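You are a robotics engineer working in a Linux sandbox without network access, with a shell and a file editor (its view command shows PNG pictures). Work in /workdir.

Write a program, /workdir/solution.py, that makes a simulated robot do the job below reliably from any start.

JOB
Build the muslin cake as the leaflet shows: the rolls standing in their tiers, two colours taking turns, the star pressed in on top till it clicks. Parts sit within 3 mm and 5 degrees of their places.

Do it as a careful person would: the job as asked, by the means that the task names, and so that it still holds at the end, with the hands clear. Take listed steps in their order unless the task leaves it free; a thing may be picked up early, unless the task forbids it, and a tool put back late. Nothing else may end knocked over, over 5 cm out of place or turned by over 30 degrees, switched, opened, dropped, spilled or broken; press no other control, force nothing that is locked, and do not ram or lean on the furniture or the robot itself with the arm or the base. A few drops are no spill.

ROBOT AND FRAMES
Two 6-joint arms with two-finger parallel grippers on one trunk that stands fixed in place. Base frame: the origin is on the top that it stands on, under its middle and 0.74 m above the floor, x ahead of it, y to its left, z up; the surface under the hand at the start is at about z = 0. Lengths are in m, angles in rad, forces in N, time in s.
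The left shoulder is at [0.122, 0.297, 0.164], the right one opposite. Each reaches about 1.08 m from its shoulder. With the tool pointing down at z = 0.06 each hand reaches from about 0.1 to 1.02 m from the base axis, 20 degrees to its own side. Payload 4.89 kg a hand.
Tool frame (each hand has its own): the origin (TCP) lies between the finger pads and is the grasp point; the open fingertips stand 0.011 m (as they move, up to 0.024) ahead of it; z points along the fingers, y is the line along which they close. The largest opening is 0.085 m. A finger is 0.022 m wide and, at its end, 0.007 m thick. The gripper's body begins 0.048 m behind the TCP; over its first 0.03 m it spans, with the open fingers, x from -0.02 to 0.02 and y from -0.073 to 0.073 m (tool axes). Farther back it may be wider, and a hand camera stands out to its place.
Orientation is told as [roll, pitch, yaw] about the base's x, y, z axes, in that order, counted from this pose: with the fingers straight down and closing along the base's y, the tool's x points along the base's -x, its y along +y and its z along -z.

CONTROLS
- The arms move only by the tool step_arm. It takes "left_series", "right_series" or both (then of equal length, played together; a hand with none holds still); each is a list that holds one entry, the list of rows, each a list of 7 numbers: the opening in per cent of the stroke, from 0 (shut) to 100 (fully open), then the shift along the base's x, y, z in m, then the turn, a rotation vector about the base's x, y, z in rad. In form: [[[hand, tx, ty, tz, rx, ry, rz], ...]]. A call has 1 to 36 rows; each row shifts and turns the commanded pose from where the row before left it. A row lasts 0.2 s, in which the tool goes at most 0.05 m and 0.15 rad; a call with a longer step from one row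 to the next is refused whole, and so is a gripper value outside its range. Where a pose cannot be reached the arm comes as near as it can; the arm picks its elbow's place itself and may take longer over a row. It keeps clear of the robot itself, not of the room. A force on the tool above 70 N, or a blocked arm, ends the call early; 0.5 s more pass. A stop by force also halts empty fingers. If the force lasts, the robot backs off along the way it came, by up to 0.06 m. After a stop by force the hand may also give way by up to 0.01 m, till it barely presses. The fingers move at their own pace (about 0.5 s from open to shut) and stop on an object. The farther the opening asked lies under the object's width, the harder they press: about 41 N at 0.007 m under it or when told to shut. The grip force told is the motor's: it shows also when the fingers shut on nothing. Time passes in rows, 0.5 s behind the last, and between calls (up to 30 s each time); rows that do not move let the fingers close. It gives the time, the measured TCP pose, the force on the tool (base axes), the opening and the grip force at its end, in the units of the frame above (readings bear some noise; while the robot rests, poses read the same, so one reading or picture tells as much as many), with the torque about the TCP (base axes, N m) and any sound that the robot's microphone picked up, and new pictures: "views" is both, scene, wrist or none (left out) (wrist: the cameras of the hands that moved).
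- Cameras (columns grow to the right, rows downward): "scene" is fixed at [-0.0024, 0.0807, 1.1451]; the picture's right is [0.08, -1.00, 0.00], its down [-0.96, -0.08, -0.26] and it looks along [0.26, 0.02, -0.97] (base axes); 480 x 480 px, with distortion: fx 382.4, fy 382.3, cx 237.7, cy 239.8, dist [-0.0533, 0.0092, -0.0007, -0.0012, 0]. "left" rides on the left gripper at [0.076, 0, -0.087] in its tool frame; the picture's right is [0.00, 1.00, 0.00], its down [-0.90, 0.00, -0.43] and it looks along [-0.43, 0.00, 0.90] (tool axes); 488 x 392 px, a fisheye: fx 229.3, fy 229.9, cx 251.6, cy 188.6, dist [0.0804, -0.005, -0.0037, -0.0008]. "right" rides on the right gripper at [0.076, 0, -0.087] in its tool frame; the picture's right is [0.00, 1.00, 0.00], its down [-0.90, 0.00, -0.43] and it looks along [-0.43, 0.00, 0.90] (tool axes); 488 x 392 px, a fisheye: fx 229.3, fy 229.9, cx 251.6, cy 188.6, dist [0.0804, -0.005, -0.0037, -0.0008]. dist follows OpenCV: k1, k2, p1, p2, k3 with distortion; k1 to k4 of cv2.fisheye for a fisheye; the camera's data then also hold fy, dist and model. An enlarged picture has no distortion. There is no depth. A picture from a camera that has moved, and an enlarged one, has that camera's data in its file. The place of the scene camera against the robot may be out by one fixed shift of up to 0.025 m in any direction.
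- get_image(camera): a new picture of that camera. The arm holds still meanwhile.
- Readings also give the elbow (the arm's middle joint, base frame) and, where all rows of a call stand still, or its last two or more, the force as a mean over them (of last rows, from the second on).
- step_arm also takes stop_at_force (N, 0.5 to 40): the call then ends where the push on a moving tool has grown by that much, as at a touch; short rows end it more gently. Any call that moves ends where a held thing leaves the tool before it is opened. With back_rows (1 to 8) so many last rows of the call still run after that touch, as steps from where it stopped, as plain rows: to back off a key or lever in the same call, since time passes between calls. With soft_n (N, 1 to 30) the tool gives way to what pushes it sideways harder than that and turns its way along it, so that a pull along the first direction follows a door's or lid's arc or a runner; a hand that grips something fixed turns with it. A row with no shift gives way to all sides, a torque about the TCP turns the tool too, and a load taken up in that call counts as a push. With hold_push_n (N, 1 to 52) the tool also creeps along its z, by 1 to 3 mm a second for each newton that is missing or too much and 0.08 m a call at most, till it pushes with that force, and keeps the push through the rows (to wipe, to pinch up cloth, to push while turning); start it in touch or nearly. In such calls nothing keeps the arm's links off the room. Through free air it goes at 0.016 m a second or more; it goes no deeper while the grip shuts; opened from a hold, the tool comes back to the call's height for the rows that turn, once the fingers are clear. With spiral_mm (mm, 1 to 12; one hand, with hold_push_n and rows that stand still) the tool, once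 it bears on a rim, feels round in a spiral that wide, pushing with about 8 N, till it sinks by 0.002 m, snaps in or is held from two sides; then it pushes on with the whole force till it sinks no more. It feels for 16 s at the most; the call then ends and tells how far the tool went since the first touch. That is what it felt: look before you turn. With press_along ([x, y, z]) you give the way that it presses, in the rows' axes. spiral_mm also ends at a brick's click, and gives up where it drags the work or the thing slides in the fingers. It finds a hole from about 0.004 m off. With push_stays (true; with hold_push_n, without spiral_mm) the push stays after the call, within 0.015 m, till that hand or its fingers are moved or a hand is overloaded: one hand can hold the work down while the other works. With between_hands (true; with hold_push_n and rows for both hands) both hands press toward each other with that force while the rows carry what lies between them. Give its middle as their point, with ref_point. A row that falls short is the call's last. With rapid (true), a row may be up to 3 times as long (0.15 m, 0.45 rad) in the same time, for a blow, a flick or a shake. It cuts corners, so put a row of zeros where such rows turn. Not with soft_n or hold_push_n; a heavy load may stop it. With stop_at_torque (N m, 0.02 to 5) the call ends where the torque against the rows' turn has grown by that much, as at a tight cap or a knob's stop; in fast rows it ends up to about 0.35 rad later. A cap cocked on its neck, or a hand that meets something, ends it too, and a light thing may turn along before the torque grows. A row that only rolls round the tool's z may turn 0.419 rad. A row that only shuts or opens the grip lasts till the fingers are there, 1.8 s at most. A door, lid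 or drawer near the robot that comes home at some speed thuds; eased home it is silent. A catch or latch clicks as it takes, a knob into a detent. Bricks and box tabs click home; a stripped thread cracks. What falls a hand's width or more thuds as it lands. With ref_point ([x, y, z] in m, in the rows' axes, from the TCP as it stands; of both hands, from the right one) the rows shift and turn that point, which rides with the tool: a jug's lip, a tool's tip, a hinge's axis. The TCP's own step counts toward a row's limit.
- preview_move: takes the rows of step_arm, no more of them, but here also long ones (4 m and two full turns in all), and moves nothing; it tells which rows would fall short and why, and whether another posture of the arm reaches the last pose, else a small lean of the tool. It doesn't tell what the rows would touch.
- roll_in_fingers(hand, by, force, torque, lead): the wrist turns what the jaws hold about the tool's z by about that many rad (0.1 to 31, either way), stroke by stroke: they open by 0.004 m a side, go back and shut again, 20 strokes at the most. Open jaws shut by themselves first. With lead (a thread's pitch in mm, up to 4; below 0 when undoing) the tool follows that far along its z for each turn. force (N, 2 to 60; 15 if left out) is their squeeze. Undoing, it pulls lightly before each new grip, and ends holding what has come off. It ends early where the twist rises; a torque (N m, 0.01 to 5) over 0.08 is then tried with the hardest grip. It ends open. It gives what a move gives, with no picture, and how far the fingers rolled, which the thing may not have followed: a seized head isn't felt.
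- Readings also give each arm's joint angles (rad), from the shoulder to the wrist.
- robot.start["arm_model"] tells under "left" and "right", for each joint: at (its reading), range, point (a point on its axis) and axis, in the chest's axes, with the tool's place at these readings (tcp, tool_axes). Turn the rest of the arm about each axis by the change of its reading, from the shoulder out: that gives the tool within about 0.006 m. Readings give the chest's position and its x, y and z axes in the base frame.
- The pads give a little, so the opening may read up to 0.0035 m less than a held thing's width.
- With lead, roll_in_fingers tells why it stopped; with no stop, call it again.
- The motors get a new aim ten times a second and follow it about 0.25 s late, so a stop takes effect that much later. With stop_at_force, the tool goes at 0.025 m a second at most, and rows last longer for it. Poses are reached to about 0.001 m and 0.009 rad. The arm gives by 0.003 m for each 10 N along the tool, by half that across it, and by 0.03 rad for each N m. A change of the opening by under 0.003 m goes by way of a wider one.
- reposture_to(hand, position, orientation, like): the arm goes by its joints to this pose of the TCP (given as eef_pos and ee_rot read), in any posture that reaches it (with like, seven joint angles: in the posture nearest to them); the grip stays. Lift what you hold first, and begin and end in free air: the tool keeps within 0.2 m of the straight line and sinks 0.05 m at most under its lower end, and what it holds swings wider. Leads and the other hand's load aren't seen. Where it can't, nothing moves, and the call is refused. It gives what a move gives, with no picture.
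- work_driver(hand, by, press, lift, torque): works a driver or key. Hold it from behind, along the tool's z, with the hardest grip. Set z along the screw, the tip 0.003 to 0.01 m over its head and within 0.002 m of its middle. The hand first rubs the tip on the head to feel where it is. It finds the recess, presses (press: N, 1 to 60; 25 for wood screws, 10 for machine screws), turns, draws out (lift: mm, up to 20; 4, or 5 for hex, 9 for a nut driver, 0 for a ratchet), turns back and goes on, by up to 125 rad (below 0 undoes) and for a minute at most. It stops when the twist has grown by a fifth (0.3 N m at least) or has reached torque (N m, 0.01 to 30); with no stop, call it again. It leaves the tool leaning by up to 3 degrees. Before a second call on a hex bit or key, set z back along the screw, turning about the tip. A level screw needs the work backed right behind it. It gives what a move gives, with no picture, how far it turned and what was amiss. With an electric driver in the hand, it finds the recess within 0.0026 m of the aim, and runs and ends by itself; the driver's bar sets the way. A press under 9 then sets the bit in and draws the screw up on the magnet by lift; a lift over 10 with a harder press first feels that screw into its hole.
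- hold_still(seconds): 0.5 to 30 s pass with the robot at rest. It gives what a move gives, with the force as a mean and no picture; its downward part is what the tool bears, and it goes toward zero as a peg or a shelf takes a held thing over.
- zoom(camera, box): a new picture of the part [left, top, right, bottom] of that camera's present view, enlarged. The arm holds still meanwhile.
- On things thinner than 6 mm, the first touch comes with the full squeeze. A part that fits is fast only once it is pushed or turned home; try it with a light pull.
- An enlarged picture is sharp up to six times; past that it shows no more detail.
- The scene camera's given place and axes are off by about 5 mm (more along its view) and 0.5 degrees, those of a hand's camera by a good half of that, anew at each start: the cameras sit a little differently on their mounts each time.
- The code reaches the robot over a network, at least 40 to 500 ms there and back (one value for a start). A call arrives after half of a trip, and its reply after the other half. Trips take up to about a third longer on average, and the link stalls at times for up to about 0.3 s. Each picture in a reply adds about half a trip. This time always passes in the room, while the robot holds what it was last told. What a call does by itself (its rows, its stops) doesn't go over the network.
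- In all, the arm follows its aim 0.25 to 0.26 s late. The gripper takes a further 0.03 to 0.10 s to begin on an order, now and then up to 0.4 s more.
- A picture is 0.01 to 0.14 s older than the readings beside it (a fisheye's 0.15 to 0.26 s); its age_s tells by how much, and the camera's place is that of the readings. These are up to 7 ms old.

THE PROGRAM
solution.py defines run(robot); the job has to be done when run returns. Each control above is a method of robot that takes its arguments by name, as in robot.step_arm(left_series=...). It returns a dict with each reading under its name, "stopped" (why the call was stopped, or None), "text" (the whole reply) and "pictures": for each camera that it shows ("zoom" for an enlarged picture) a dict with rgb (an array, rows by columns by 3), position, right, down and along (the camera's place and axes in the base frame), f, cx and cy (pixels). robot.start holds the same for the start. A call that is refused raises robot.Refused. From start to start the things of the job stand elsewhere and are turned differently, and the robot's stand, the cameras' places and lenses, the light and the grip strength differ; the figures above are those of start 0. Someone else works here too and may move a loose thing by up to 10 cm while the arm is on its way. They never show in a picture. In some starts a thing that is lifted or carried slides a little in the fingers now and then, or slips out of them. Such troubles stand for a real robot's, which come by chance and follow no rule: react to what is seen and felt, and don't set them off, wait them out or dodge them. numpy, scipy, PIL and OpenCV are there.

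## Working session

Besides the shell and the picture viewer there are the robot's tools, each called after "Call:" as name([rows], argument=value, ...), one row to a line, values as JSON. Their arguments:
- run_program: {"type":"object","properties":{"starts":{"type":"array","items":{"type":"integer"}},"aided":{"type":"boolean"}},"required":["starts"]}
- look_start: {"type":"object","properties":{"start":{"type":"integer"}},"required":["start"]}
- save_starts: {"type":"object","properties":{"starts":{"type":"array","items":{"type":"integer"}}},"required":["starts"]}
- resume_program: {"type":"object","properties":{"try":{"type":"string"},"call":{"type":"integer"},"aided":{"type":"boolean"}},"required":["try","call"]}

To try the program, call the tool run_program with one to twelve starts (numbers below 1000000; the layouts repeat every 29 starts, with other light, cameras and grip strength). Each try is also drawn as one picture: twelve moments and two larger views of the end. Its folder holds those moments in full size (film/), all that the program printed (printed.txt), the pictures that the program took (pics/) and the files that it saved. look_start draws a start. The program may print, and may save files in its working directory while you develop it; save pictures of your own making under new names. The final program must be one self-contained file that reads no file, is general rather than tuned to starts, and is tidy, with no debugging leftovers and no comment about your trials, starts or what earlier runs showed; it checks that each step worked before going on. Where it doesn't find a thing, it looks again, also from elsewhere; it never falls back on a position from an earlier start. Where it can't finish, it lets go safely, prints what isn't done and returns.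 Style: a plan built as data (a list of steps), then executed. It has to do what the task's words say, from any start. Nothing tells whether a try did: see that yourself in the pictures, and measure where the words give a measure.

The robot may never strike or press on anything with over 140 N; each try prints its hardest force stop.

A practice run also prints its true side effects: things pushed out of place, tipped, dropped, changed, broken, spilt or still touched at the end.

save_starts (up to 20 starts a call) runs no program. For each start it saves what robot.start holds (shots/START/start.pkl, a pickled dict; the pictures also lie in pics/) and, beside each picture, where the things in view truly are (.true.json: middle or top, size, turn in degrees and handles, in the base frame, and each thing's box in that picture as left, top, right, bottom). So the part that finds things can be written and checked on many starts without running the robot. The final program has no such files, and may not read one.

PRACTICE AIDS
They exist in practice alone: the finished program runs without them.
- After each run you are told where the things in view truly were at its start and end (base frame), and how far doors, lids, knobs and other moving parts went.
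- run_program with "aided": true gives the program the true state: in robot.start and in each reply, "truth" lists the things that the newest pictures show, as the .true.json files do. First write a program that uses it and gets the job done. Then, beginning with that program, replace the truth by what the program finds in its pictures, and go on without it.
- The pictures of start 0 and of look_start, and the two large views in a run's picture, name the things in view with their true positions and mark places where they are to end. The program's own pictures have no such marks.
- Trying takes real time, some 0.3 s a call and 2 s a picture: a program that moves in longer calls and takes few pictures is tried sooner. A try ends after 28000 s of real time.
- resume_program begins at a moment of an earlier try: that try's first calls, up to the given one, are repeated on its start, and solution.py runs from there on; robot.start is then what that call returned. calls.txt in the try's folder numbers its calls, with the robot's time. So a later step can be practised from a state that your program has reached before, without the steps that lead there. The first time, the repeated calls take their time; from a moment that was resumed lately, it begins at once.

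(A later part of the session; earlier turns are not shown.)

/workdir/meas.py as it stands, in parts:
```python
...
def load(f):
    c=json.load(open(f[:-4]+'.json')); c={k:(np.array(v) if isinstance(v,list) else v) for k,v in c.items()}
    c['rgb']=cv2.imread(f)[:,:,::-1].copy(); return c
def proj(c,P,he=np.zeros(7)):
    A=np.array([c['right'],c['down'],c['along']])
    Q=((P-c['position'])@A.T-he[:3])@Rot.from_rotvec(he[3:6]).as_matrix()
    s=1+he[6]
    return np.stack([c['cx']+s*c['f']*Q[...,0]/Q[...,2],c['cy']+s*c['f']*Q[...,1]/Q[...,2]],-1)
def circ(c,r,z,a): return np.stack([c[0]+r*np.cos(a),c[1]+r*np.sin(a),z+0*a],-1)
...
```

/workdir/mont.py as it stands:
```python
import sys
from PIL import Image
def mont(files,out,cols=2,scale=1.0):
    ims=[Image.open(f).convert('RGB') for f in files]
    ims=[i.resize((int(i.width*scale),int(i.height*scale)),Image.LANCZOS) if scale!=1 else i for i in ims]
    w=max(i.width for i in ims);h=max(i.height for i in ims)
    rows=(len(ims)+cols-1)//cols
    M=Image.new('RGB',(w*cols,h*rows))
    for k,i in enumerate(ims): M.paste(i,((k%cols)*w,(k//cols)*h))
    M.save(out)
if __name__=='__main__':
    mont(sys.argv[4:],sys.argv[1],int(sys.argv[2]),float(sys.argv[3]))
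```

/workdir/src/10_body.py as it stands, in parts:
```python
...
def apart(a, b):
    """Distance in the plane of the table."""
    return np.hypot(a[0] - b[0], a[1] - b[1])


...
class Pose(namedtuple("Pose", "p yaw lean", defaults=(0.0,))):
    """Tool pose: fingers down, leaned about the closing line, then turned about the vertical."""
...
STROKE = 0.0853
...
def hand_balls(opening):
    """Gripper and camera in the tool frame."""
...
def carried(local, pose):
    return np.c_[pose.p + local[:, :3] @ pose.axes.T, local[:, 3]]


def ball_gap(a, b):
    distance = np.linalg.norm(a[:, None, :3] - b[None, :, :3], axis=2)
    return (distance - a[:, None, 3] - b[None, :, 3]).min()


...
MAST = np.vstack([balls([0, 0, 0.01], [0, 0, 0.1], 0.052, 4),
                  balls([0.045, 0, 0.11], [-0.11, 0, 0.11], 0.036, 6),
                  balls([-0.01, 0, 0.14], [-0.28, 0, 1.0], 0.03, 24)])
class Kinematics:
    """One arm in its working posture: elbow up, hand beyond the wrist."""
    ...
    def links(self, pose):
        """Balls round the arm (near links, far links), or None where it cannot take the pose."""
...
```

```bash
cd /workdir && cat src/20_view.py src/50_arm.py && cat /tmp/x.py && cat meas.py spi.py lay.py
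```

```text
# ----------------------------------------------------------------- pictures

class View:
    """A picture with its camera; mount corrects the camera's shift and turn on the hand."""

    def __init__(self, picture, mount=np.zeros(6)):
        self.picture = picture
        self.rgb = picture["rgb"]
        given = np.column_stack([picture["right"], picture["down"], picture["along"]])
        self.centre = picture["position"] + given @ mount[:3]
        self.axes = given @ turn(mount[3:])
        self.focal = np.array([picture["f"], picture.get("fy", picture["f"])])
        self.middle = np.array([picture["cx"], picture["cy"]])

    def pixels(self, points):
        q = (np.asarray(points) - self.centre) @ self.axes
        if self.picture.get("model") != "fisheye":
            return self.middle + self.focal * q[..., :2] / np.maximum(q[..., 2:], 1e-3)
        r = np.hypot(q[..., 0], q[..., 1])[..., None] + 1e-9
        angle = np.minimum(np.arctan2(r, q[..., 2:]), 1.5)
        angle = angle * np.polyval([*self.picture["dist"][::-1], 1], angle * angle)
        return self.middle + self.focal * q[..., :2] * angle / r

    def sample(self, image, points):
        """The image's values where these points show; beyond its edge the edge goes on."""
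        uv = self.pixels(points)
        return map_coordinates(image, [uv[..., 1], uv[..., 0]], order=1, mode="nearest")

    def unfold(self, image, grid):
        """The image laid out over a grid of points; zero beyond its edge."""
        return cv2.remap(image, self.pixels(grid).astype(np.float32), None, cv2.INTER_LINEAR)

    def metres_per_pixel(self, point):
        return np.linalg.norm(point - self.centre) / self.focal[0]


# ------------------------------------------------------------------- moving

ROW_SHIFT, ROW_TURN, MOST_ROWS = 0.04, 0.14, 36
TUCKED = 0.3


def eased(rows):
    """Shares of a way, row by row, with a gentle start and end."""
    if rows <= 1:
        return np.ones(1)
    steps = np.r_[0.4, np.ones(int(np.ceil(max(rows - 1.4, 0)))), 0.7, 0.3]
    return np.cumsum(steps) / steps.sum()


def straight(a, b, pace=ROW_SHIFT):
    """Poses row by row from a to b."""
    swing, tip = wrap(b.yaw - a.yaw), b.lean - a.lean
    rows = max(np.linalg.norm(b.p - a.p) / pace, np.hypot(swing, tip) / ROW_TURN)
    return [Pose(a.p + s * (b.p - a.p), a.yaw + s * swing, a.lean + s * tip) for s in eased(rows)]


class Arm(Kinematics):
    """Moves one arm and reads its sensors."""

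    def __init__(self, robot, name):
        super().__init__(robot.start, name)
        self.robot, self.name = robot, name
        self.lens = robot.start["pictures"][name]
        self.mount = np.zeros(6)
        self.calibrated = False
        self.opening = STROKE
        self.load = np.zeros((0, 4))
        self.read(robot.start)
        self.aim_p, self.aim_axes = self.p, self.axes

    def read(self, reply):
        self.reply = reply
        self.p = np.array(reply[self.name + "_eef_pos"])
        self.axes = Rotation.from_euler("xyz", reply[self.name + "_ee_rot"]).as_matrix() @ FINGERS_DOWN
        self.width = reply[self.name + "_width"]
        self.force = np.array(reply[self.name + "_force"])

    @property
    def pose(self):
        across, closing, along = self.aim_axes.T
        return Pose(self.aim_p, np.arctan2(-closing[0], closing[1]), np.arctan2(across[2], -along[2]))

    def rows(self, poses):
        p, axes, rows = self.aim_p, self.aim_axes, []
        for pose in poses:
            row = [100 * self.opening / STROKE, *(pose.p - p), *turn_between(axes, pose.axes)]
            rows.append([float(value) for value in row])
            p, axes = pose.p, pose.axes
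        return {self.name + "_series": [rows]}

    def follow(self, poses, **options):
        """Goes through the poses; tells whether it came to the last one."""
        for first in range(0, len(poses), MOST_ROWS):
            part = poses[first:first + MOST_ROWS]
            self.read(self.robot.step_arm(**self.rows(part), **options))
            self.aim_p, self.aim_axes = part[-1].p, part[-1].axes
            if (self.reply["stopped"] or np.linalg.norm(self.p - self.aim_p) > 0.004
                    or np.linalg.norm(turn_between(self.axes, self.aim_axes)) > 0.03):
                self.aim_p, self.aim_axes = self.p, self.axes
                return False
        return True

    def go(self, pose, pace=ROW_SHIFT, **options):
        return self.follow(straight(self.pose, pose, pace), **options)

    def set_opening(self, opening):
        self.opening = float(np.clip(opening, 0, STROKE))
        self.follow([self.pose])

    def allowed(self, poses):
        """Asks the robot whether it would follow this way."""
        picks = np.unique(np.linspace(0, len(poses) - 1, MOST_ROWS).round().astype(int))
        try:
            reply = self.robot.preview_move(**self.rows([poses[i] for i in picks]))
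        except self.robot.Refused:
            return True
        return "short" not in reply["text"]

    def swing(self, a, b):
        """Poses row by row from a to b: a straight line, but round the arm's own foot."""
        ends = []
        for pose in (a, b):
            facing = wrap(self.facing(pose.p - HAND * pose.axes[:, 2]))
            angle = facing + wrap(bearing(pose.p - self.base) - facing)
            ends.append([angle, apart(pose.p, self.base), pose.p[2],
                         facing + wrap(pose.yaw - facing) - angle, pose.lean])
        s = np.linspace(0, 1, 60)
        angle, radius, z, yaw, lean = np.linspace(*ends, len(s)).T
        arc = max(abs(angle[-1] - angle[0]), 1e-4)
        chord = 0.0
        if arc < 3:
            chord = np.sin(arc) / (np.sin((1 - s) * arc) / radius[0] + np.sin(s * arc) / radius[-1])
        radius = np.maximum(chord, np.minimum(radius, TUCKED))
        way = np.c_[self.base[0] + radius * np.cos(angle), self.base[1] + radius * np.sin(angle), z,
                    yaw + angle, lean]
        step = np.diff(way, axis=0)
        time = np.r_[0, np.cumsum(1e-6 + np.maximum(np.linalg.norm(step[:, :3], axis=1) / ROW_SHIFT,
                                                    np.linalg.norm(step[:, 3:], axis=1) / ROW_TURN))]
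        rows = np.column_stack([np.interp(eased(time[-1]) * time[-1], time, column) for column in way.T])
        return [Pose(row[:3], row[3], row[4]) for row in rows]

    def look(self):
        return View(self.robot.get_image(camera=self.name)["pictures"][self.name], self.mount)

    def zoom(self, points):
        """An enlarged picture that takes in these points."""
        dip = turn([0, -CAMERA_DIP, 0])
        along = self.axes @ dip[:, 2]
        right = self.axes[:, 1]
        lens = dict(self.lens, position=self.p + self.axes @ CAMERA, right=right, along=along,
                    down=np.cross(along, right))
        uv = View(lens, self.mount).pixels(points).reshape(-1, 2)
        size = np.array(self.lens["rgb"].shape[1::-1])
        half = int(np.clip(np.ptp(uv, axis=0).max() / 2, 41, size.min() / 2 - 1))
        u, v = np.clip((uv.min(0) + uv.max(0)) / 2, half, size - half).astype(int).tolist()
        reply = self.robot.zoom(camera=self.name, box=[u - half, v - half, u + half, v + half])
        return View(reply["pictures"]["zoom"], self.mount)

import pickle
def run(robot):
    arms=[Arm(robot,n) for n in ('left','right')]; out=[]
    def to(arm,g):
        a=arm.pose; z=max(a.p[2],g.p[2])
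        way=straight(a,a.at_height(z))+arm.swing(a.at_height(z),g.at_height(z))+straight(g.at_height(z),g)
        ok=arm.allowed(way); m=[arm.links(p) is not None for p in way]
        if not ok or not all(m): print('NOT',arm.name,g,ok,all(m))
        if ok and not arm.follow(way): 
            print('short',arm.name,len(way),np.round((arm.p-g.p)*1e3,1),np.round(turn_between(g.axes,arm.axes),3),arm.reply['stopped'],[k for k in arm.reply if not k.startswith(('left','right','chest'))])
            for i in range(2):
                arm.set_opening(STROKE); print('   then',np.round((arm.p-g.p)*1e3,1))
    def P(arm,a,reach,z,rel,lean):
        f=-arm.side*a; return Pose(arm.ahead(f,reach,z),f+rel,lean)
    for arm in arms: to(arm,P(arm,.6,.3,.36,0,0))
    for arm in arms:
        for v in ((-.25,.33,.33,0,0),(-.7,.36,.33,0,.15),(-.3,.36,.33,0,.75),(.5,.3,.33,0,.7),(.5,.33,.33,0,0),(1.0,.42,.33,0,0),(1.5,.36,.33,0,0),(1.4,.33,.33,0,.7)):
            to(arm,P(arm,*v)); w=arm.look()
            out.append(dict(arm=arm.name,pic=w.picture,poses={b.name:(b.pose.p,b.pose.yaw,b.pose.lean) for b in arms},p=arm.p,axes=arm.axes))
        to(arm,P(arm,1.6,.28,.5,0,0))
    pickle.dump(out,open('survey.pkl','wb'))

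    if abs(robot.start['left_eef_pos'][0]-.5133)>.002: return
    rng=np.random.default_rng(0); res=[]
    arm=arms[0]; to(arm,P(arm,-.4,.4,.3,0,0))
    for i in range(150):
        k=i%3
        if k==0: p=arm.base*[1,1,0]+heading(rng.uniform(-1.4,.6))*rng.uniform(.12,.22)
        if k==1: p=heading(rng.uniform(-.8,1.5))*rng.uniform(.06,.15)
        if k==2: p=arms[1].base*[1,1,0]+heading(rng.uniform(0,1.6))*rng.uniform(.09,.18)
        g=Pose(p+UP*rng.uniform(.05,.22),arm.facing(p)+rng.uniform(-2.7,2.7),rng.choice([0,0,rng.uniform(-.5,.9)]))
        mid=g._replace(p=g.p+.13*heading(bearing(p-arm.base) if k==0 else 0.3))
        way=arm.swing(arm.pose,mid)
        way=[way[j] for j in np.unique(np.linspace(0,len(way)-1,9).round().astype(int))]+[mid._replace(p=mid.p+s*(g.p-mid.p)) for s in np.linspace(0,1,27)[1:]]
        try: t=robot.preview_move(**arm.rows(way))['text']
        except robot.Refused as e: t='REF '+str(e)
        res.append((k,[(w.p,w.yaw,w.lean) for w in way],t,tuple(arms[1].pose)))
    pickle.dump(res,open('probe.pkl','wb'))
import json,glob,numpy as np,cv2
from scipy.spatial.transform import Rotation as Rot
from scipy.optimize import least_squares
from scipy.ndimage import map_coordinates
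def load(f):
    c=json.load(open(f[:-4]+'.json')); c={k:(np.array(v) if isinstance(v,list) else v) for k,v in c.items()}
    c['rgb']=cv2.imread(f)[:,:,::-1].copy(); return c
def proj(c,P,he=np.zeros(7)):
    A=np.array([c['right'],c['down'],c['along']])
    Q=((P-c['position'])@A.T-he[:3])@Rot.from_rotvec(he[3:6]).as_matrix()
    s=1+he[6]
    return np.stack([c['cx']+s*c['f']*Q[...,0]/Q[...,2],c['cy']+s*c['f']*Q[...,1]/Q[...,2]],-1)
def circ(c,r,z,a): return np.stack([c[0]+r*np.cos(a),c[1]+r*np.sin(a),z+0*a],-1)
def edges(c,he,ctr,r,z,sign,w,chan):
    a=np.linspace(0,2*np.pi,120,endpoint=False)
    p=proj(c,circ(ctr,r,z,a),he); t=proj(c,circ(ctr,r,z,a+.01),he)-p; n=np.c_[t[:,1],-t[:,0]]; n/=np.linalg.norm(n,axis=1)[:,None]
    if np.mean(np.sum(n*(p-p.mean(0)),1))<0: n=-n
    s=np.arange(-w,w+.01,.25); q=p[:,None]+s[None,:,None]*n[:,None]
    im=cv2.GaussianBlur(c['rgb'].astype(np.float32)@np.array(chan,np.float32),(0,0),.8)
    v=map_coordinates(im,[q[...,1],q[...,0]],order=1,mode='nearest'); g=sign*(v[:,4:]-v[:,:-4])
    k=g.argmax(1); ok=(g.max(1)>4)&(k>0)&(k<g.shape[1]-1)
    return a[ok],(p+s[k+2][:,None]*n)[ok],n[ok]
L=(.33,.33,.33)
def fit(files,ctr,circles,he=None,fixhe=False,usef=False,out=None,ws=(14,10,6,4,3,3)):
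    cs=[load(f) for f in files]; he=np.zeros(7) if he is None else he
    x=np.r_[he,ctr,np.array([c[:2] for c in circles]).ravel()]; x0=x.copy()
    for w in ws:
        E=[[edges(c,x[:7],x[7:9],x[9+2*j],x[10+2*j],k[2],w,k[3]) for j,k in enumerate(circles)] for c in cs]
        def res(x):
            o=[]
            for c,e in zip(cs,E):
                for j,(a,q,n) in enumerate(e): o.append(np.sum((proj(c,circ(x[7:9],x[9+2*j],x[10+2*j],a),x[:7])-q)*n,1))
            pw=np.r_[[1e6 if fixhe else 100]*3,[1e6 if fixhe else 50]*3,10 if usef else 1e6]
            return np.concatenate(o+[(x-x0)[:7]*pw,(x-x0)[9:]*300])
        r=least_squares(res,x,loss='cauchy',f_scale=max(.4,w/8),x_scale=1e-3); x=r.x
    print('he mm/mrad',np.round(x[:7]*1e3,2),'ctr',np.round(x[7:9]*1e3,2),'med res',np.round(np.median(np.abs(r.fun)),3)); print('r,z',np.round(x[9:].reshape(-1,2)*1e3,2).tolist())
    if out:
        ims=[]
        for c in cs:
            im=c['rgb'].copy()
            for j in range(len(circles)):
                for p in proj(c,circ(x[7:9],x[9+2*j],x[10+2*j],np.linspace(0,6.28,50)),x[:7]): cv2.circle(im,tuple(int(round(v)) for v in p),1,(255,0,0),-1)
            ims.append(im)
        cv2.imwrite(out,np.hstack(ims)[:,:,::-1])
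    return x
if __name__=='__main__':
    F=sorted(glob.glob('runs/005_start4/pics/*zoom.png')); RB=(1,0,-1)
    for uf in (False,True):
        x=fit(F[:5],[.42,.158],[(.0555,.027,-1,L),(.0525,.027,1,L),(.016,.065,-1,(1,.3,-1))],out='pics/a.png',usef=uf)
        x=fit(F[9:14],[.415,-.239],[(.042,.021,-1,L),(.039,.021,1,L),(.009,.05,-1,(1,.3,-1)),(.005,.05,1,L)],out='pics/b.png',usef=uf)
        x=fit(sorted(glob.glob('runs/003_start2/pics/*zoom.png'))[:4],[.32,-.03],[(.0715,.045,-1,L),(.0685,.045,1,L),(.021,.1,-1,(1,.3,-1)),(.096,.008,-1,RB)],out='pics/c.png',usef=uf)
import glob,numpy as np,cv2
from meas import load,proj
from scipy.ndimage import map_coordinates
from scipy.optimize import minimize
from scipy.spatial.transform import Rotation as Rot
F=sorted(glob.glob('runs/006_start4/pics/*zoom.png'))
HE={'l':np.array([-1.86,1.34,2.22,-1.95,-1.81,-1.19,0])*1e-3,'r':np.array([-0.3,-0.14,-3.48,-2.97,1.86,0.27,0])*1e-3}
items=[([.283,.141],.075,.022,'l'),([.318,-.26],.044,.0135,'r'),([.2,-.26],.058,.0165,'r')]
out=[]
for k,(c,h,r,a) in enumerate(items):
    c0=load(F[4*k]); g=np.arange(-r*1.1,r*1.1,.0001); X,Y=np.meshgrid(g,g)
    im=np.log(c0['rgb'].astype(float).sum(2)+10)
    def corr(cam,im,x,y,z,p,hand,tx=0,ty=0,rin=.002,rout=r-.003):
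        rr,th=np.meshgrid(np.arange(rin,rout,.0003),np.arange(0,6.283,.1))
        P=np.stack([rr*np.cos(th),rr*np.sin(th),0*rr],-1)@Rot.from_rotvec([tx,ty,0]).as_matrix().T+[x,y,z]
        u=proj(cam,P,HE[a]); v=map_coordinates(im,[u[...,1],u[...,0]],order=1); v=v-v.mean(1,keepdims=True)
        return abs(np.mean(v*np.exp(1j*(2*np.pi*rr/p+hand*th))))/v.std()*1.414
    best=max((corr(c0,im,c[0]+dx,c[1]+dy,h,p,hand),dx,dy,p,hand) for dx in np.arange(-.002,.0021,.0007) for dy in np.arange(-.002,.0021,.0007) for p in np.arange(.003,.0045,.0002) for hand in (1,-1))
    s=minimize(lambda v:-corr(c0,im,c[0]+v[0]*1e-3,c[1]+v[1]*1e-3,h,v[2]*1e-3,best[4]),np.array(best[1:4])*1e3,method='Nelder-Mead'); print(k,best[4],s.x,s.fun)
    pitch=s.x[2]*1e-3
    for j in range(4):
        cam=load(F[4*k+j]); im=np.log(cam['rgb'].astype(float).sum(2)+10); z0=h+(.076 if j==3 else 0)
        f=lambda v:-corr(cam,im,c[0]+v[0]*1e-3,c[1]+v[1]*1e-3,z0+v[2]*1e-3,pitch,best[4],v[3]*.02,v[4]*.02)
        b=min(((f([dx,dy,0,0,0]),dx,dy) for dx in np.arange(-3,3.1,.7) for dy in np.arange(-3,3.1,.7)))
        s2=minimize(lambda v:f([v[0],v[1],0,0,0]),b[1:],method='Powell')
        s3=minimize(f,[*s2.x,0,0,0],method='BFGS',options={'eps':.02}); print('   view',j,np.round(s2.x,2),round(s2.fun,3),'5dof',np.round(s3.x[:3],2),np.round(np.degrees(s3.x[3:]*.02),2),round(s3.fun,3))
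    u=proj(c0,np.stack([X+c[0]+s.x[0]*1e-3,Y+c[1]+s.x[1]*1e-3,0*X+h],-1),HE[a]).astype(np.float32)
    o=cv2.remap(c0['rgb'],u[...,0],u[...,1],cv2.INTER_LINEAR); m=int(r*1.1/.0001); cv2.circle(o,(m,m),int(r/.0001),(255,0,0),1); out.append(cv2.resize(o,(400,400)))
cv2.imwrite('pics/a.png',np.hstack(out)[:,:,::-1])
import json,pickle,numpy as np,cv2
def truth(s):
    out={}
    for c in ('scene','left','right'):
        for x in json.load(open(f'/workdir/shots/{s}/pics/000_{c}.true.json'))['things']:
            out[(x['name'],tuple(x['centre']))]=x
    return list(out.values())
if __name__=='__main__':
    S=190
    M=np.full((4*230,5*400,3),255,np.uint8)
    names={}
    for s in range(20):
        d=pickle.load(open(f'shots/{s}/start.pkl','rb'))
        T=truth(s)
        ox,oy=(s%5)*400+230,(s//5)*230+190
        P=lambda p:(int(ox-p[1]*S),int(oy-p[0]*S))
        cv2.putText(M,str(s),(ox-220,oy-160),0,0.7,(0,0,0),2)
        B={}
        for a in('left','right'):
            b=d['arm_model'][a]['point'][0];B[a]=np.array(b[:2]);cv2.circle(M,P(b),int(.075*S),(0,0,0),1)
            cv2.drawMarker(M,P(d[a+'_eef_pos']),(0,0,255),0,8)
        cv2.circle(M,P((0,0)),8,(0,0,0),-1)
        mind=[];gap=[]
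        for x in T:
            names.setdefault(x['name'],x['size'])
            col={'rolled muslin':(255,100,0),'rolled face cloth':(0,160,0),'rolled sock':(200,0,255)}.get(x['name'],(0,100,160))
            cv2.circle(M,P(x['centre']),int(x['size'][0]/2*S),col,-1)
            if x['tilt']>2: print('TILT',s,x)
            c=np.array(x['centre'][:2])
            mind.append(min(np.linalg.norm(c-B[a]) for a in B))
            for y in T:
                if y is not x and 'roll' in x['name']: gap.append(np.linalg.norm(c-y['centre'][:2])-x['size'][0]/2-y['size'][0]/2)
        print(s,len(T),B['left'],B['right'],'closest to base',np.round(sorted(mind)[:3],3),'gap',np.round(sorted(gap)[:4],3),'pole',round(min(np.linalg.norm(x['centre'][:2]) for x in T if 'roll' in x['name']),3))
    print(names)
    cv2.imwrite('pics/lay.png',M)
```

```bash
cd /workdir && ls runs runs/005_start4/pics runs/008_start0 runs/008_start0/* | head -150; python3 -c "
import json
print(json.dumps(json.load(open('shots/0/pics/000_scene.true.json')))[:2500])"
```

```text
runs/008_start0/calls.txt
runs/008_start0/film.png
runs/008_start0/printed.txt
runs/008_start0/solution.py
runs/008_start0/survey.pkl

runs:
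002_start0
003_start2
004_start4
005_start4
006_start4
007_start0
007_start1
007_start8
008_start0
008_start10
008_start12
008_start14
008_start16
008_start18
008_start19

runs/005_start4/pics:
000_left.json
000_left.png
000_right.json
000_right.png
000_scene.json
000_scene.png
004_zoom.json
004_zoom.png
008_zoom.json
008_zoom.png
012_zoom.json
012_zoom.png
015_zoom.json
015_zoom.png
019_zoom.json
019_zoom.png
024_zoom.json
024_zoom.png
027_zoom.json
027_zoom.png
031_zoom.json
031_zoom.png
034_zoom.json
034_zoom.png
036_left.json
036_left.png
041_zoom.json
041_zoom.png
044_zoom.json
044_zoom.png
048_zoom.json
048_zoom.png
051_zoom.json
051_zoom.png
055_zoom.json
055_zoom.png
061_zoom.json
061_zoom.png
062_right.json
062_right.png

runs/008_start0:
calls.txt
film
film.png
pics
printed.txt
solution.py
survey.pkl

runs/008_start0/film:
00_0s.png
01_6s.png
02_13s.png
03_20s.png
04_25s.png
05_30s.png
06_37s.png
07_42s.png
08_47s.png
09_52s.png
10_58s.png
11_58s.png

runs/008_start0/pics:
000_left.json
000_left.png
000_right.json
000_right.png
000_scene.json
000_scene.png
010_left.json
010_left.png
016_left.json
016_left.png
019_left.json
019_left.png
023_left.json
023_left.png
026_left.json
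026_left.png
030_left.json
030_left.png
033_left.json
033_left.png
037_left.json
037_left.png
043_right.json
043_right.png
046_right.json
046_right.png
049_right.json
049_right.png
053_right.json
053_right.png
057_right.json
057_right.png
060_right.json
060_right.png
064_right.json
064_right.png
067_right.json
067_right.png
{"time_s": 0.0, "things": [{"name": "cake board", "centre": [0.186, 0.093, 0.059], "size": [0.192, 0.192, 0.118], "yaw": -16.0, "tilt": 0, "foot_top_z": [0.0, 0.118], "box": [206, 250, 271, 314]}, {"name": "rolled muslin", "centre": [0.345, 0.318, 0.038], "size": [0.044, 0.044, 0.075], "yaw": -23.0, "tilt": 0, "foot_top_z": [0.0, 0.075], "box": [160, 212, 178, 232]}, {"name": "rolled muslin", "centre": [0.343, 0.42, 0.038], "size": [0.044, 0.044, 0.075], "yaw": -41.0, "tilt": 0, "foot_top_z": [0.0, 0.075], "box": [126, 210, 145, 230]}, {"name": "rolled muslin", "centre": [0.461, 0.068, 0.038], "size": [0.044, 0.044, 0.075], "yaw": -128.0, "tilt": 0, "foot_top_z": [0.0, 0.075], "box": [246, 182, 261, 204]}, {"name": "rolled muslin", "centre": [0.37, 0.553, 0.038], "size": [0.044, 0.044, 0.075], "yaw": 33.0, "tilt": 0, "foot_top_z": [0.0, 0.075], "box": [84, 198, 106, 220]}, {"name": "rolled muslin", "centre": [0.165, 0.381, 0.038], "size": [0.044, 0.044, 0.075], "yaw": 91.0, "tilt": 0, "foot_top_z": [0.0, 0.075]}, {"name": "rolled muslin", "centre": [0.345, 0.165, 0.038], "size": [0.044, 0.044, 0.075], "yaw": 171.0, "tilt": 0, "foot_top_z": [0.0, 0.075], "box": [211, 216, 227, 236]}, {"name": "wide cake tier", "centre": [0.503, 0.311, 0.04], "size": [0.111, 0.111, 0.08], "yaw": -86.0, "tilt": 0, "foot_top_z": [0.0, 0.081], "box": [160, 160, 196, 196]}, {"name": "rolled face cloth", "centre": [0.141, -0.077, 0.029], "size": [0.033, 0.033, 0.058], "yaw":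 -113.0, "tilt": 0, "foot_top_z": [0.0, 0.058], "box": [289, 294, 302, 307]}, {"name": "rolled face cloth", "centre": [0.249, -0.127, 0.029], "size": [0.033, 0.033, 0.058], "yaw": 33.0, "tilt": 0, "foot_top_z": [0.0, 0.058], "box": [307, 258, 321, 273]}, {"name": "rolled face cloth", "centre": [0.326, -0.187, 0.029], "size": [0.033, 0.033, 0.058], "yaw": 165.0, "tilt": 0, "foot_top_z": [0.0, 0.058], "box": [328, 235, 342, 249]}, {"name": "rolled face cloth", "centre": [0.169, -0.149, 0.029], "size": [0.033, 0.033, 0.058], "yaw": 67.0, "tilt": 0, "foot_top_z": [0.0, 0.058], "box": [314, 286, 328, 299]}, {"name": "rolled face cloth", "centre": [0.212, -0.326, 0.029], "size": [0.033, 0.033, 0.058], "yaw": 123.0, "tilt": 0, "foot_top_z": [0.0, 0.058], "box": [372, 276, 389, 290]}, {"name": "rolled face cloth", "centre": [0.351, 0.099, 0.029], "size": [0.033, 0.033, 0.058], "yaw": -47.0, "tilt": 0, "foot_top_z": [0.0, 0.058], "box": [236, 219, 246, 235]}, {"name": "narrow cake tier", "centre": [0.485, -0.043, 0.025
```

View /workdir/start0/pics/000_scene.png

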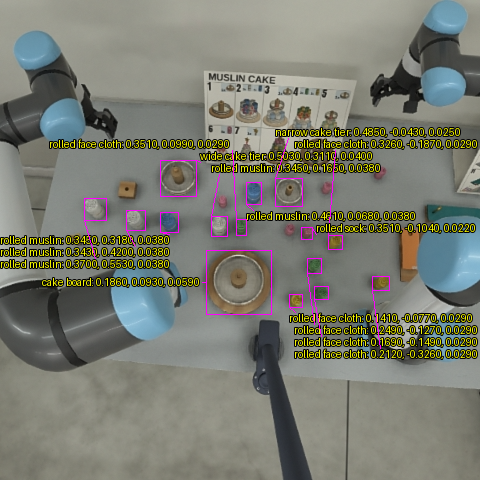

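```bash
cd /workdir && python3 mont.py pics/a.png 4 0.8 runs/005_start4/pics/0{24,27,31,34}_zoom.png runs/005_start4/pics/0{04,41,61}_zoom.png runs/003_start2/pics/$(ls runs/003_start2/pics | grep zoom.png | head -1) && python3 mont.py pics/b.png 4 0.9 $(ls runs/008_start0/pics/*.png | grep -v 000_)
```

```text
(no output)
```

View /workdir/pics/a.png

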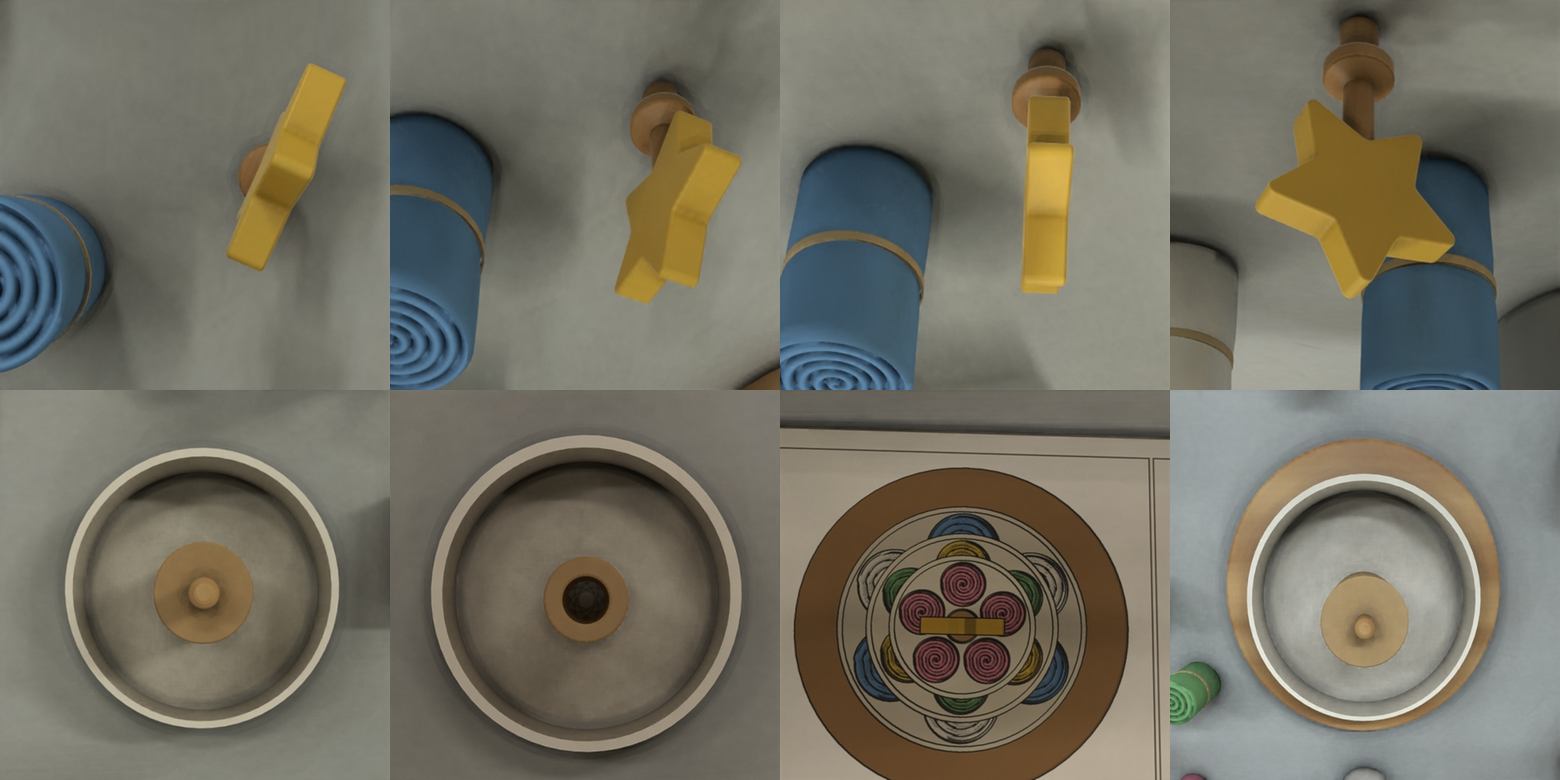

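View /workdir/pics/b.png

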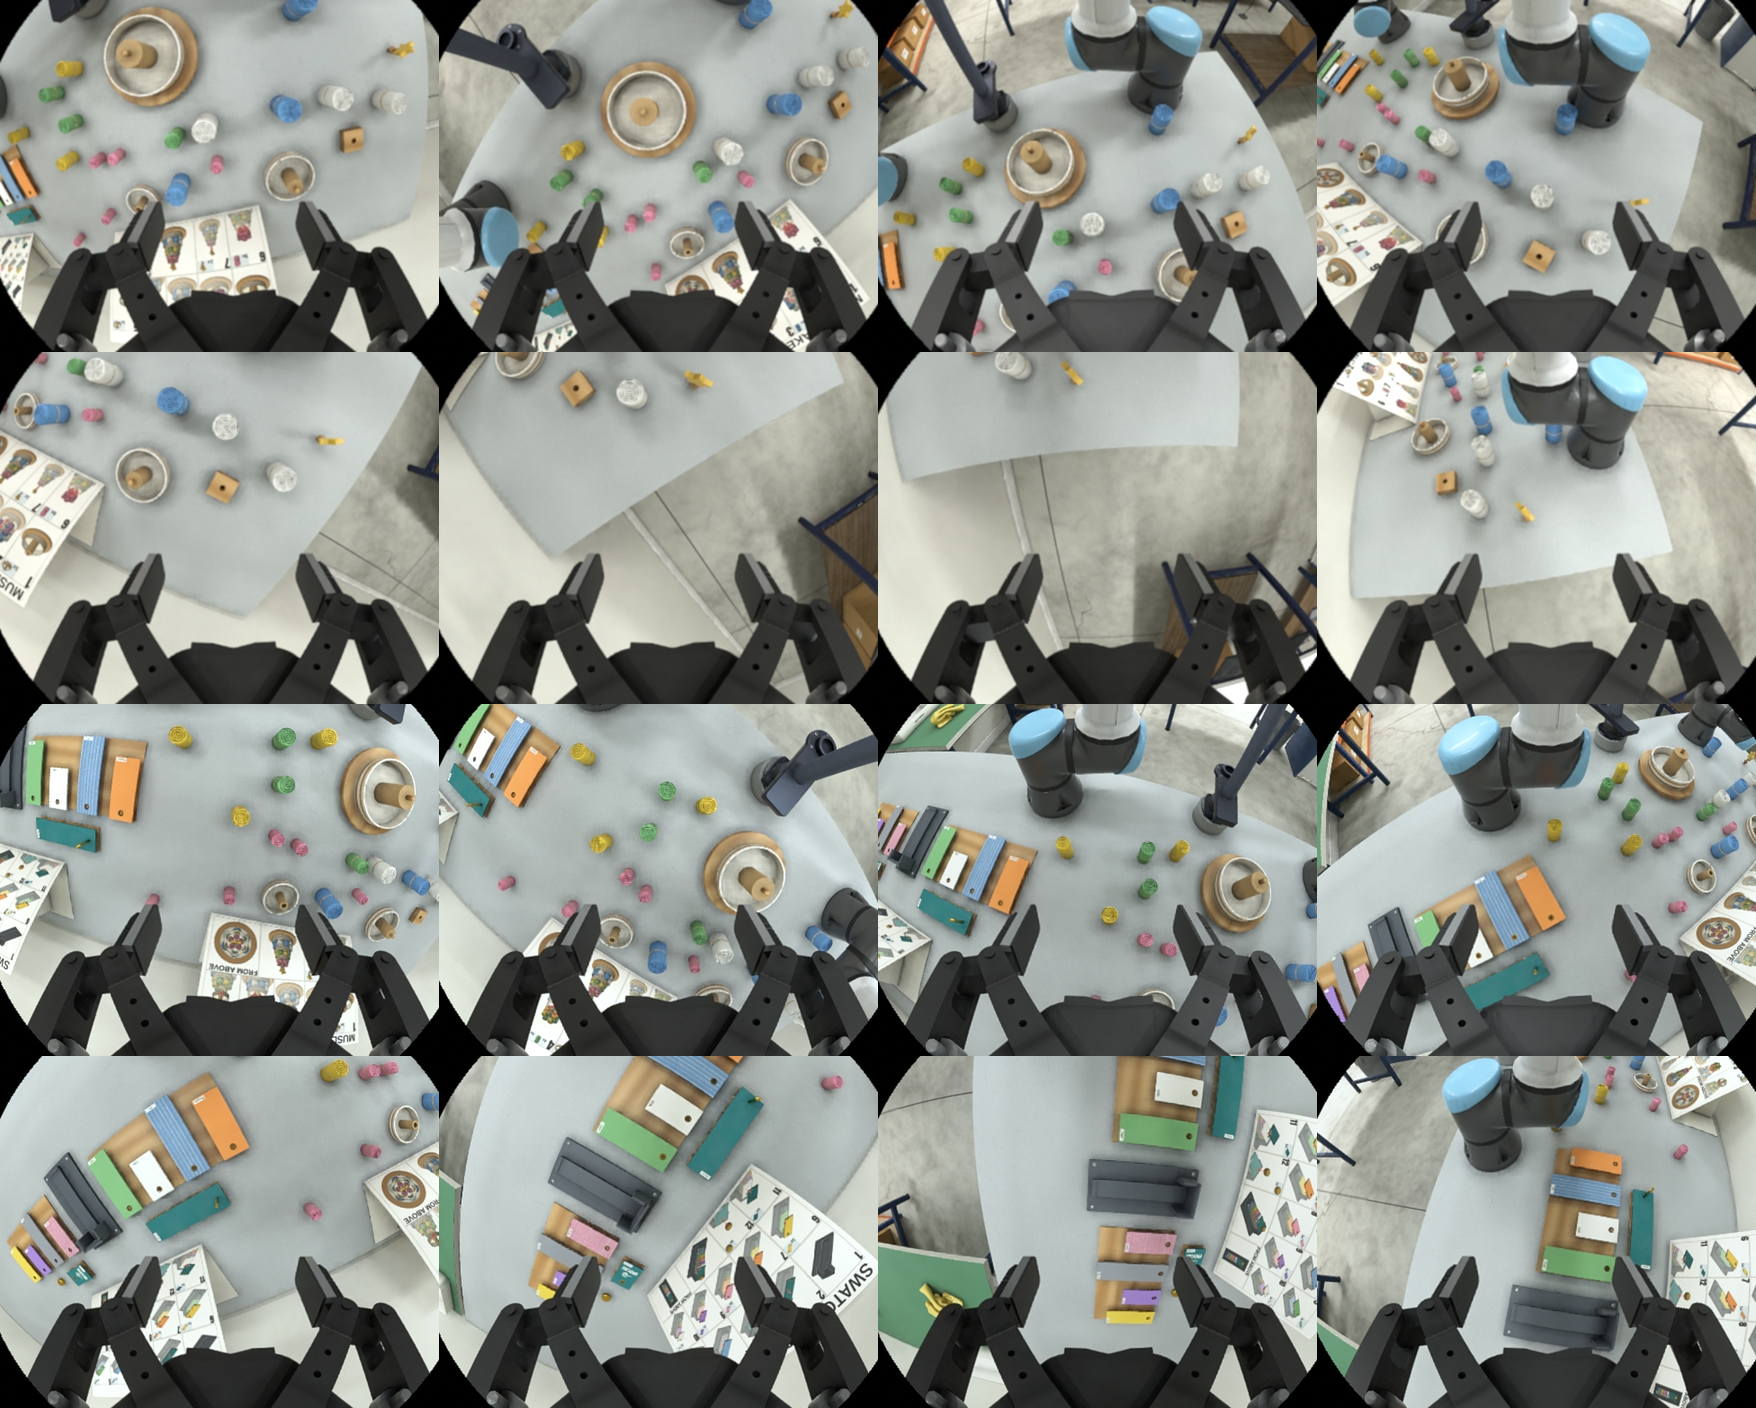

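```bash
cd /workdir && cat > build.sh <<'E'
#!/bin/sh
cd /workdir && cat src/*.py > ${1:-lib.py}
E
chmod +x build.sh && ./build.sh && cat > /tmp/pr.py <<'E'
import pickle,re,sys; sys.path.insert(0,'/workdir')
from lib import *
R=pickle.load(open('runs/008_start19/probe.pkl','rb')); S=pickle.load(open('shots/19/start.pkl','rb'))
L=Kinematics(S,'left'); Rt=Kinematics(S,'right')
import collections
print(collections.Counter(re.sub(r'[-\d.]+','#',r[2])[:260] for r in R).most_common(8))
H=hand_balls(STROKE)
for k,way,t,o in R:
    way=[Pose(*w) for w in way]
    m=re.search(r'[Rr]ows? (\d+)',t)
    i=int(m.group(1))-1 if m and 'short' in t else None
    j=len(way)-1 if i is None else i
    w=way[j]; l=L.links(w); h=carried(H,w); ol=Rt.links(Pose(*o))
    if l is None: print(k,i,'None'); continue
    body=np.vstack([h,l[1]])
    g=[ball_gap(h,L.column),ball_gap(h,l[0]),ball_gap(h,l[1][12:]),ball_gap(body,MAST),ball_gap(body,Rt.column),ball_gap(body,np.vstack(ol))]
    if i is not None or min(g)<.01: print(k,i,np.round(np.array(g)*1e3).astype(int),'r',round(apart(w.p,L.base),3), 'self' if 'itself' in t or 'robot' in t else '')
E
python3 /tmp/pr.py | head -120
```

```text
[('every row is in reach', 57), ('left hand would fall short: row #, #, #, #, #, #, #, #, #, #, #, #, #, #, #, #, #, #, #, #, #, #, #, #, #, #, #, #, # (row #: the arm would meet the other arm; short by # m and # rad; no clear posture reaches the last pose from here)', 12), ('left hand would fall short: row #, #, #, #, #, #, #, #, #, #, #, #, #, #, #, #, #, #, #, #, #, #, #, #, #, #, #, # (row #: the arm would meet the other arm; short by # m and # rad; no clear posture reaches the last pose from here)', 11), ("left hand would fall short: row #, #, # (row #: the arm would meet the robot's body; short by # m and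 # rad; no clear posture reaches the last pose from here; it does with the tool turned by [#, #, #] rad about the base axes)", 6), ("left hand would fall short: row #, #, #, #, #, #, #, #, #, # (row #: the arm would meet the robot's body; short by # m and # rad; no clear posture reaches the last pose from here; it does with the tool turned by [#, #, #] rad about the base axes)", 5), ('left hand would fall short: row #, #, #, #, #, #, #, #, #, #, #, #, #, #, #, #, #, #, #, #, #, #, #, #, #, #, # (row #: the arm would meet the other arm; short by # m and # rad; no clear posture reaches the last pose from here)', 5), ('left hand would fall short: row #, #, #, #, #, #, #, #, #, #, #, #, #, #, #, #, #, #, #, #, #, #, #, #, #, #, #, #, #, # (row #: the arm would meet the other arm; short by # m and # rad; no clear posture reaches the last pose from here)', 4), ("left hand would fall short: row #, #, #, # (row #: the arm would meet the robot's body; short by # m and # rad; no clear posture reaches the last pose from here; it does with the tool turned by [#, #, #] rad about the base axes)", 3)]
0 20 [ 77  47 143  62 549 318] r 0.217 self
2 7 [681 427 141 107 134  12] r 0.818 
0 18 [ 88  26 148  44 523 296] r 0.23 self
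2 None [527 434 152 136  69   9] r 0.711 
0 26 [ 82   4 141  14 482 272] r 0.213 self
1 None [281 241 144   6 294 218] r 0.421 
2 14 [598 411 142 109 136   6] r 0.748 
0 25 [ 74  18 133 -16 385 217] r 0.189 self
2 6 [573 427 129 138 206  19] r 0.702 
0 27 [ 77  23 135 -12 411 230] r 0.196 self
2 None [471 375 159   6  85 110] r 0.664 
0 8 None
2 7 [574 426 141 135 136 -21] r 0.691 
0 20 [ 92  29 134   8 395 208] r 0.197 self
2 7 [630 347 137  98 121  -4] r 0.764 
1 None [206 158 143   5 398 275] r 0.331 
2 5 [474 414 115 180 302  22] r 0.601 
0 17 [ 70  20 139  19 432 225] r 0.206 self
2 7 [615 428 141 123 145   1] r 0.73 
0 28 [105  14 131 225 600 448] r 0.177 self
1 None [221 176 144  -8 378 302] r 0.336 
2 26 [554 379 164 142 103   7] r 0.685 
0 32 [ 78  22 135 219 567 409] r 0.197 self
2 13 [723 414 138  98 159   1] r 0.831 
0 29 [ 76  16 140  32 427 217] r 0.204 self
2 8 [600 431 142 102  77 -46] r 0.722 
1 8 None
2 6 [525 424 127 156 225  32] r 0.659 
0 31 [ 63  16 133 122 561 416] r 0.186 self
2 6 [490 382 141 168 177  16] r 0.632 
1 28 [217 201 123 -18 343 233] r 0.325 self
0 25 [ 77  25 138 213 626 464] r 0.207 self
0 None [109  32 139   4 460 256] r 0.211 
2 8 [586 398 142 108 114 -15] r 0.745 
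0 32 [118  37 134  10 398 208] r 0.198 self
2 6 [498 363  88 104 149 -38] r 0.608 
0 26 [ 59  15 108   3 436 310] r 0.173 self
1 None [210 161 143  -5 375 287] r 0.318 
2 6 [533 416 127 152 209  36] r 0.681 
0 22 [ 65  18 137  14 404 210] r 0.2 self
1 7 None
2 7 [510 393 142 150 158  14] r 0.658 
0 32 [ 99  15 129   4 440 309] r 0.169 self
2 6 [575 357 138 130 167  18] r 0.707 
0 15 [ 88  47 144 155 513 455] r 0.222 self
1 25 [337 337  88  -5 236 165] r 0.465 self
2 8 [570 420 107  92 130 -32] r 0.699 
0 25 [ 94  21 123 218 571 399] r 0.184 self
1 None [208 172 143  -9 373 272] r 0.336 
2 5 [467 412 130 189 223  26] r 0.597 
0 19 [ 76   7 139  -7 445 251] r 0.204 self
1 29 [352 328 140 -29 214 168] r 0.446 self
2 9 [566 432 165 148 111 -10] r 0.715 
0 24 [127  10 155  61 464 231] r 0.268 self
2 6 [523 428 141 157 196  36] r 0.657 
0 18 [105  17 150  15 463 250] r 0.241 self
1 32 [258 254  94  -3 317 224] r 0.38 self
2 6 [546 397 140 153 169 -14] r 0.665 
2 5 [517 418 119 148 175 -27] r 0.644 
2 5 [536 425 140 158 202  35] r 0.669 
0 28 [ 51   8 134 236 583 456] r 0.181 self
2 7 [591 396 141 117 136  -2] r 0.742 
1 8 None
2 7 [657 415 138 129 214  35] r 0.771 
0 34 [ 80   9 138  -9 379 211] r 0.185 self
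2 6 [594 385 139 132 184  25] r 0.738 
0 32 [ 83  19 130 -41 395 242] r 0.178 self
1 None [293 269 144  -2 283 173] r 0.454 
0 18 [ 99  13 142 181 529 440] r 0.228 self
2 6 [491 384 142 155 150   6] r 0.645 
0 8 [103  20 162  71 470 239] r 0.267 self
1 None [313 307 136  -8 263 194] r 0.478 
2 6 [584 374  54  64 117 -76] r 0.699 
0 33 [ 54  14 134 181 585 460] r 0.186 self
2 8 [637 426 141 120 153  15] r 0.767 
0 31 [ 57  14 111 -33 388 232] r 0.184 self
2 7 [584 408 142 127 141  13] r 0.692 
0 19 [ 84  22 139 199 568 472] r 0.207 self
1 None [221 198 145 -34 340 278] r 0.36 
2 7 [644 417 138 117 208  14] r 0.78 
2 6 [572 413  78  94 162 -31] r 0.695 
0 32 [ 82  18 133  -2 382 207] r 0.19 self
2 7 [559 435 133 100 113 -13] r 0.689 
0 25 [ 48  11 131   2 366 221] r 0.172 self
1 34 [245 232 137 -29 322 220] r 0.414 self
2 21 [602 435 143  98 106 -11] r 0.729 
0 31 [ 68  16 109 222 584 434] r 0.183 self
1 None [203 188 145 -27 360 293] r 0.341 
2 27 [560 434 135  77  26  10] r 0.697 
0 30 [ 79  18 140  28 432 221] r 0.205 self
1 None [261 245 147  -9 314 262] r 0.402 
2 6 [503 411 114 164 260  -3] r 0.625 
0 30 [ 73  46 133  -8 377 208] r 0.187 self
2 8 [591 430 142 105 124 -34] r 0.731 
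0 21 [ 72  12 137   7 402 213] r 0.198 self
2 5 [496 400 102 170 286  33] r 0.604 
0 25 [ 98  13 129 233 580 435] r 0.168 self
1 None [197 130 167 -15 364 332] r 0.345 
2 7 [669 357  62  61 160 -56] r 0.781 
0 12 None
1 None [236 211 141  -8 351 223] r 0.361 
2 8 [640 427 141 106 113   7] r 0.778 
0 19 [ 29  12 127  28 503 315] r 0.196 self
2 7 [618 431 143 119 139  11] r 0.736 
0 30 None
2 21 [534 429 130  99 103 -11] r 0.693 
0 24 None
1 None [294 261 144  -9 280 208] r 0.416 
2 13 [584 430 163 131 104  12] r 0.729 
```

```bash
cd /workdir
cat > /tmp/st.py <<'E'
import glob,numpy as np,cv2,sys; sys.path.insert(0,'/workdir')
from meas import load,proj,circ
from scipy.optimize import minimize
F=['runs/005_start4/pics/0%d_zoom.png'%i for i in (24,27,31,34)]; C=[load(f) for f in F]
HE=np.array([-1.86,1.34,2.22,-1.95,-1.81,-1.19,0])*1e-3
def gold(c):
    r,g,b=np.moveaxis(c['rgb'].astype(np.float32),2,0); return ((g-b)/(r+g+b+1)>.2).astype(np.float32)
M=[gold(c) for c in C]
def verts(v):
    x,y,yaw,zc,ro,ri,t=v[:7]; a=np.pi/2+np.arange(10)*np.pi/5; r=np.where(np.arange(10)%2,ri,ro)
    u=np.array([np.cos(yaw/50),np.sin(yaw/50),0]); n=np.array([-u[1],u[0],0])
    P=np.array([x,y,zc])+(r*np.cos(a))[:,None]*u+(r*np.sin(a))[:,None]*[0,0,1]
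    return (P+n*t/2)*1e-3,(P-n*t/2)*1e-3
def sil(c,v):
    A,B=[np.round(proj(c,p,HE)*16).astype(np.int32) for p in verts(v)]; im=np.zeros((488,488),np.uint8)
    cv2.fillPoly(im,[A],255,cv2.LINE_8,4); cv2.fillPoly(im,[B],255,cv2.LINE_8,4)
    for i in range(10): cv2.fillPoly(im,[np.array([A[i],A[i-1],B[i-1],B[i]])],255,cv2.LINE_8,4)
    return im/255.
f=lambda v:sum(np.abs(sil(c,v)-m).sum() for c,m in zip(C,M))
b=min((f([140+dx,119+dy,yaw*50,z,25,12,9]),dx,dy,yaw,z) for dx in(-3,0,3) for dy in(-3,0,3) for yaw in np.arange(0,3.14,.2) for z in (45,50,55,60))
v=[140+b[1],119+b[2],b[3]*50,b[4],25,12,9]
for it in range(3):
    s=minimize(f,v,method='Nelder-Mead',options=dict(initial_simplex=np.vstack([v,v+np.eye(7)*1.5]),xatol=.02,fatol=2)); v=s.x; print(np.round(v,2),s.fun,sum(m.sum() for m in M))
out=[]
for c in C:
    im=cv2.resize(c['rgb'],None,fx=2,fy=2,interpolation=cv2.INTER_CUBIC)
    for p in verts(v): cv2.polylines(im,[np.round(proj(c,p,HE)*2+.5).astype(np.int32)],True,(255,0,0))
    for r,z in ((.005,0),(.009,.015),(.009,.020),(.004,.02)):
        for p in proj(c,circ(v[:2]*1e-3,r,z,np.linspace(0,6.28,30)),HE): cv2.circle(im,tuple(np.round(p*2+.5).astype(int).tolist()),1,(0,255,0),-1)
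    out.append(im[0:800,450:950])
cv2.imwrite('pics/a.png',np.hstack(out)[:,:,::-1])
E
python3 /tmp/st.py
```

```text
[158.14 126.97  60.48  53.73  24.7   11.66  -9.46] 9627.0 72919.0
[158.21 127.06  61.6   53.53  25.13  13.54  -8.71] 5743.0 72919.0
[158.21 127.05  61.6   53.53  25.13  13.56  -8.69] 5739.0 72919.0
```

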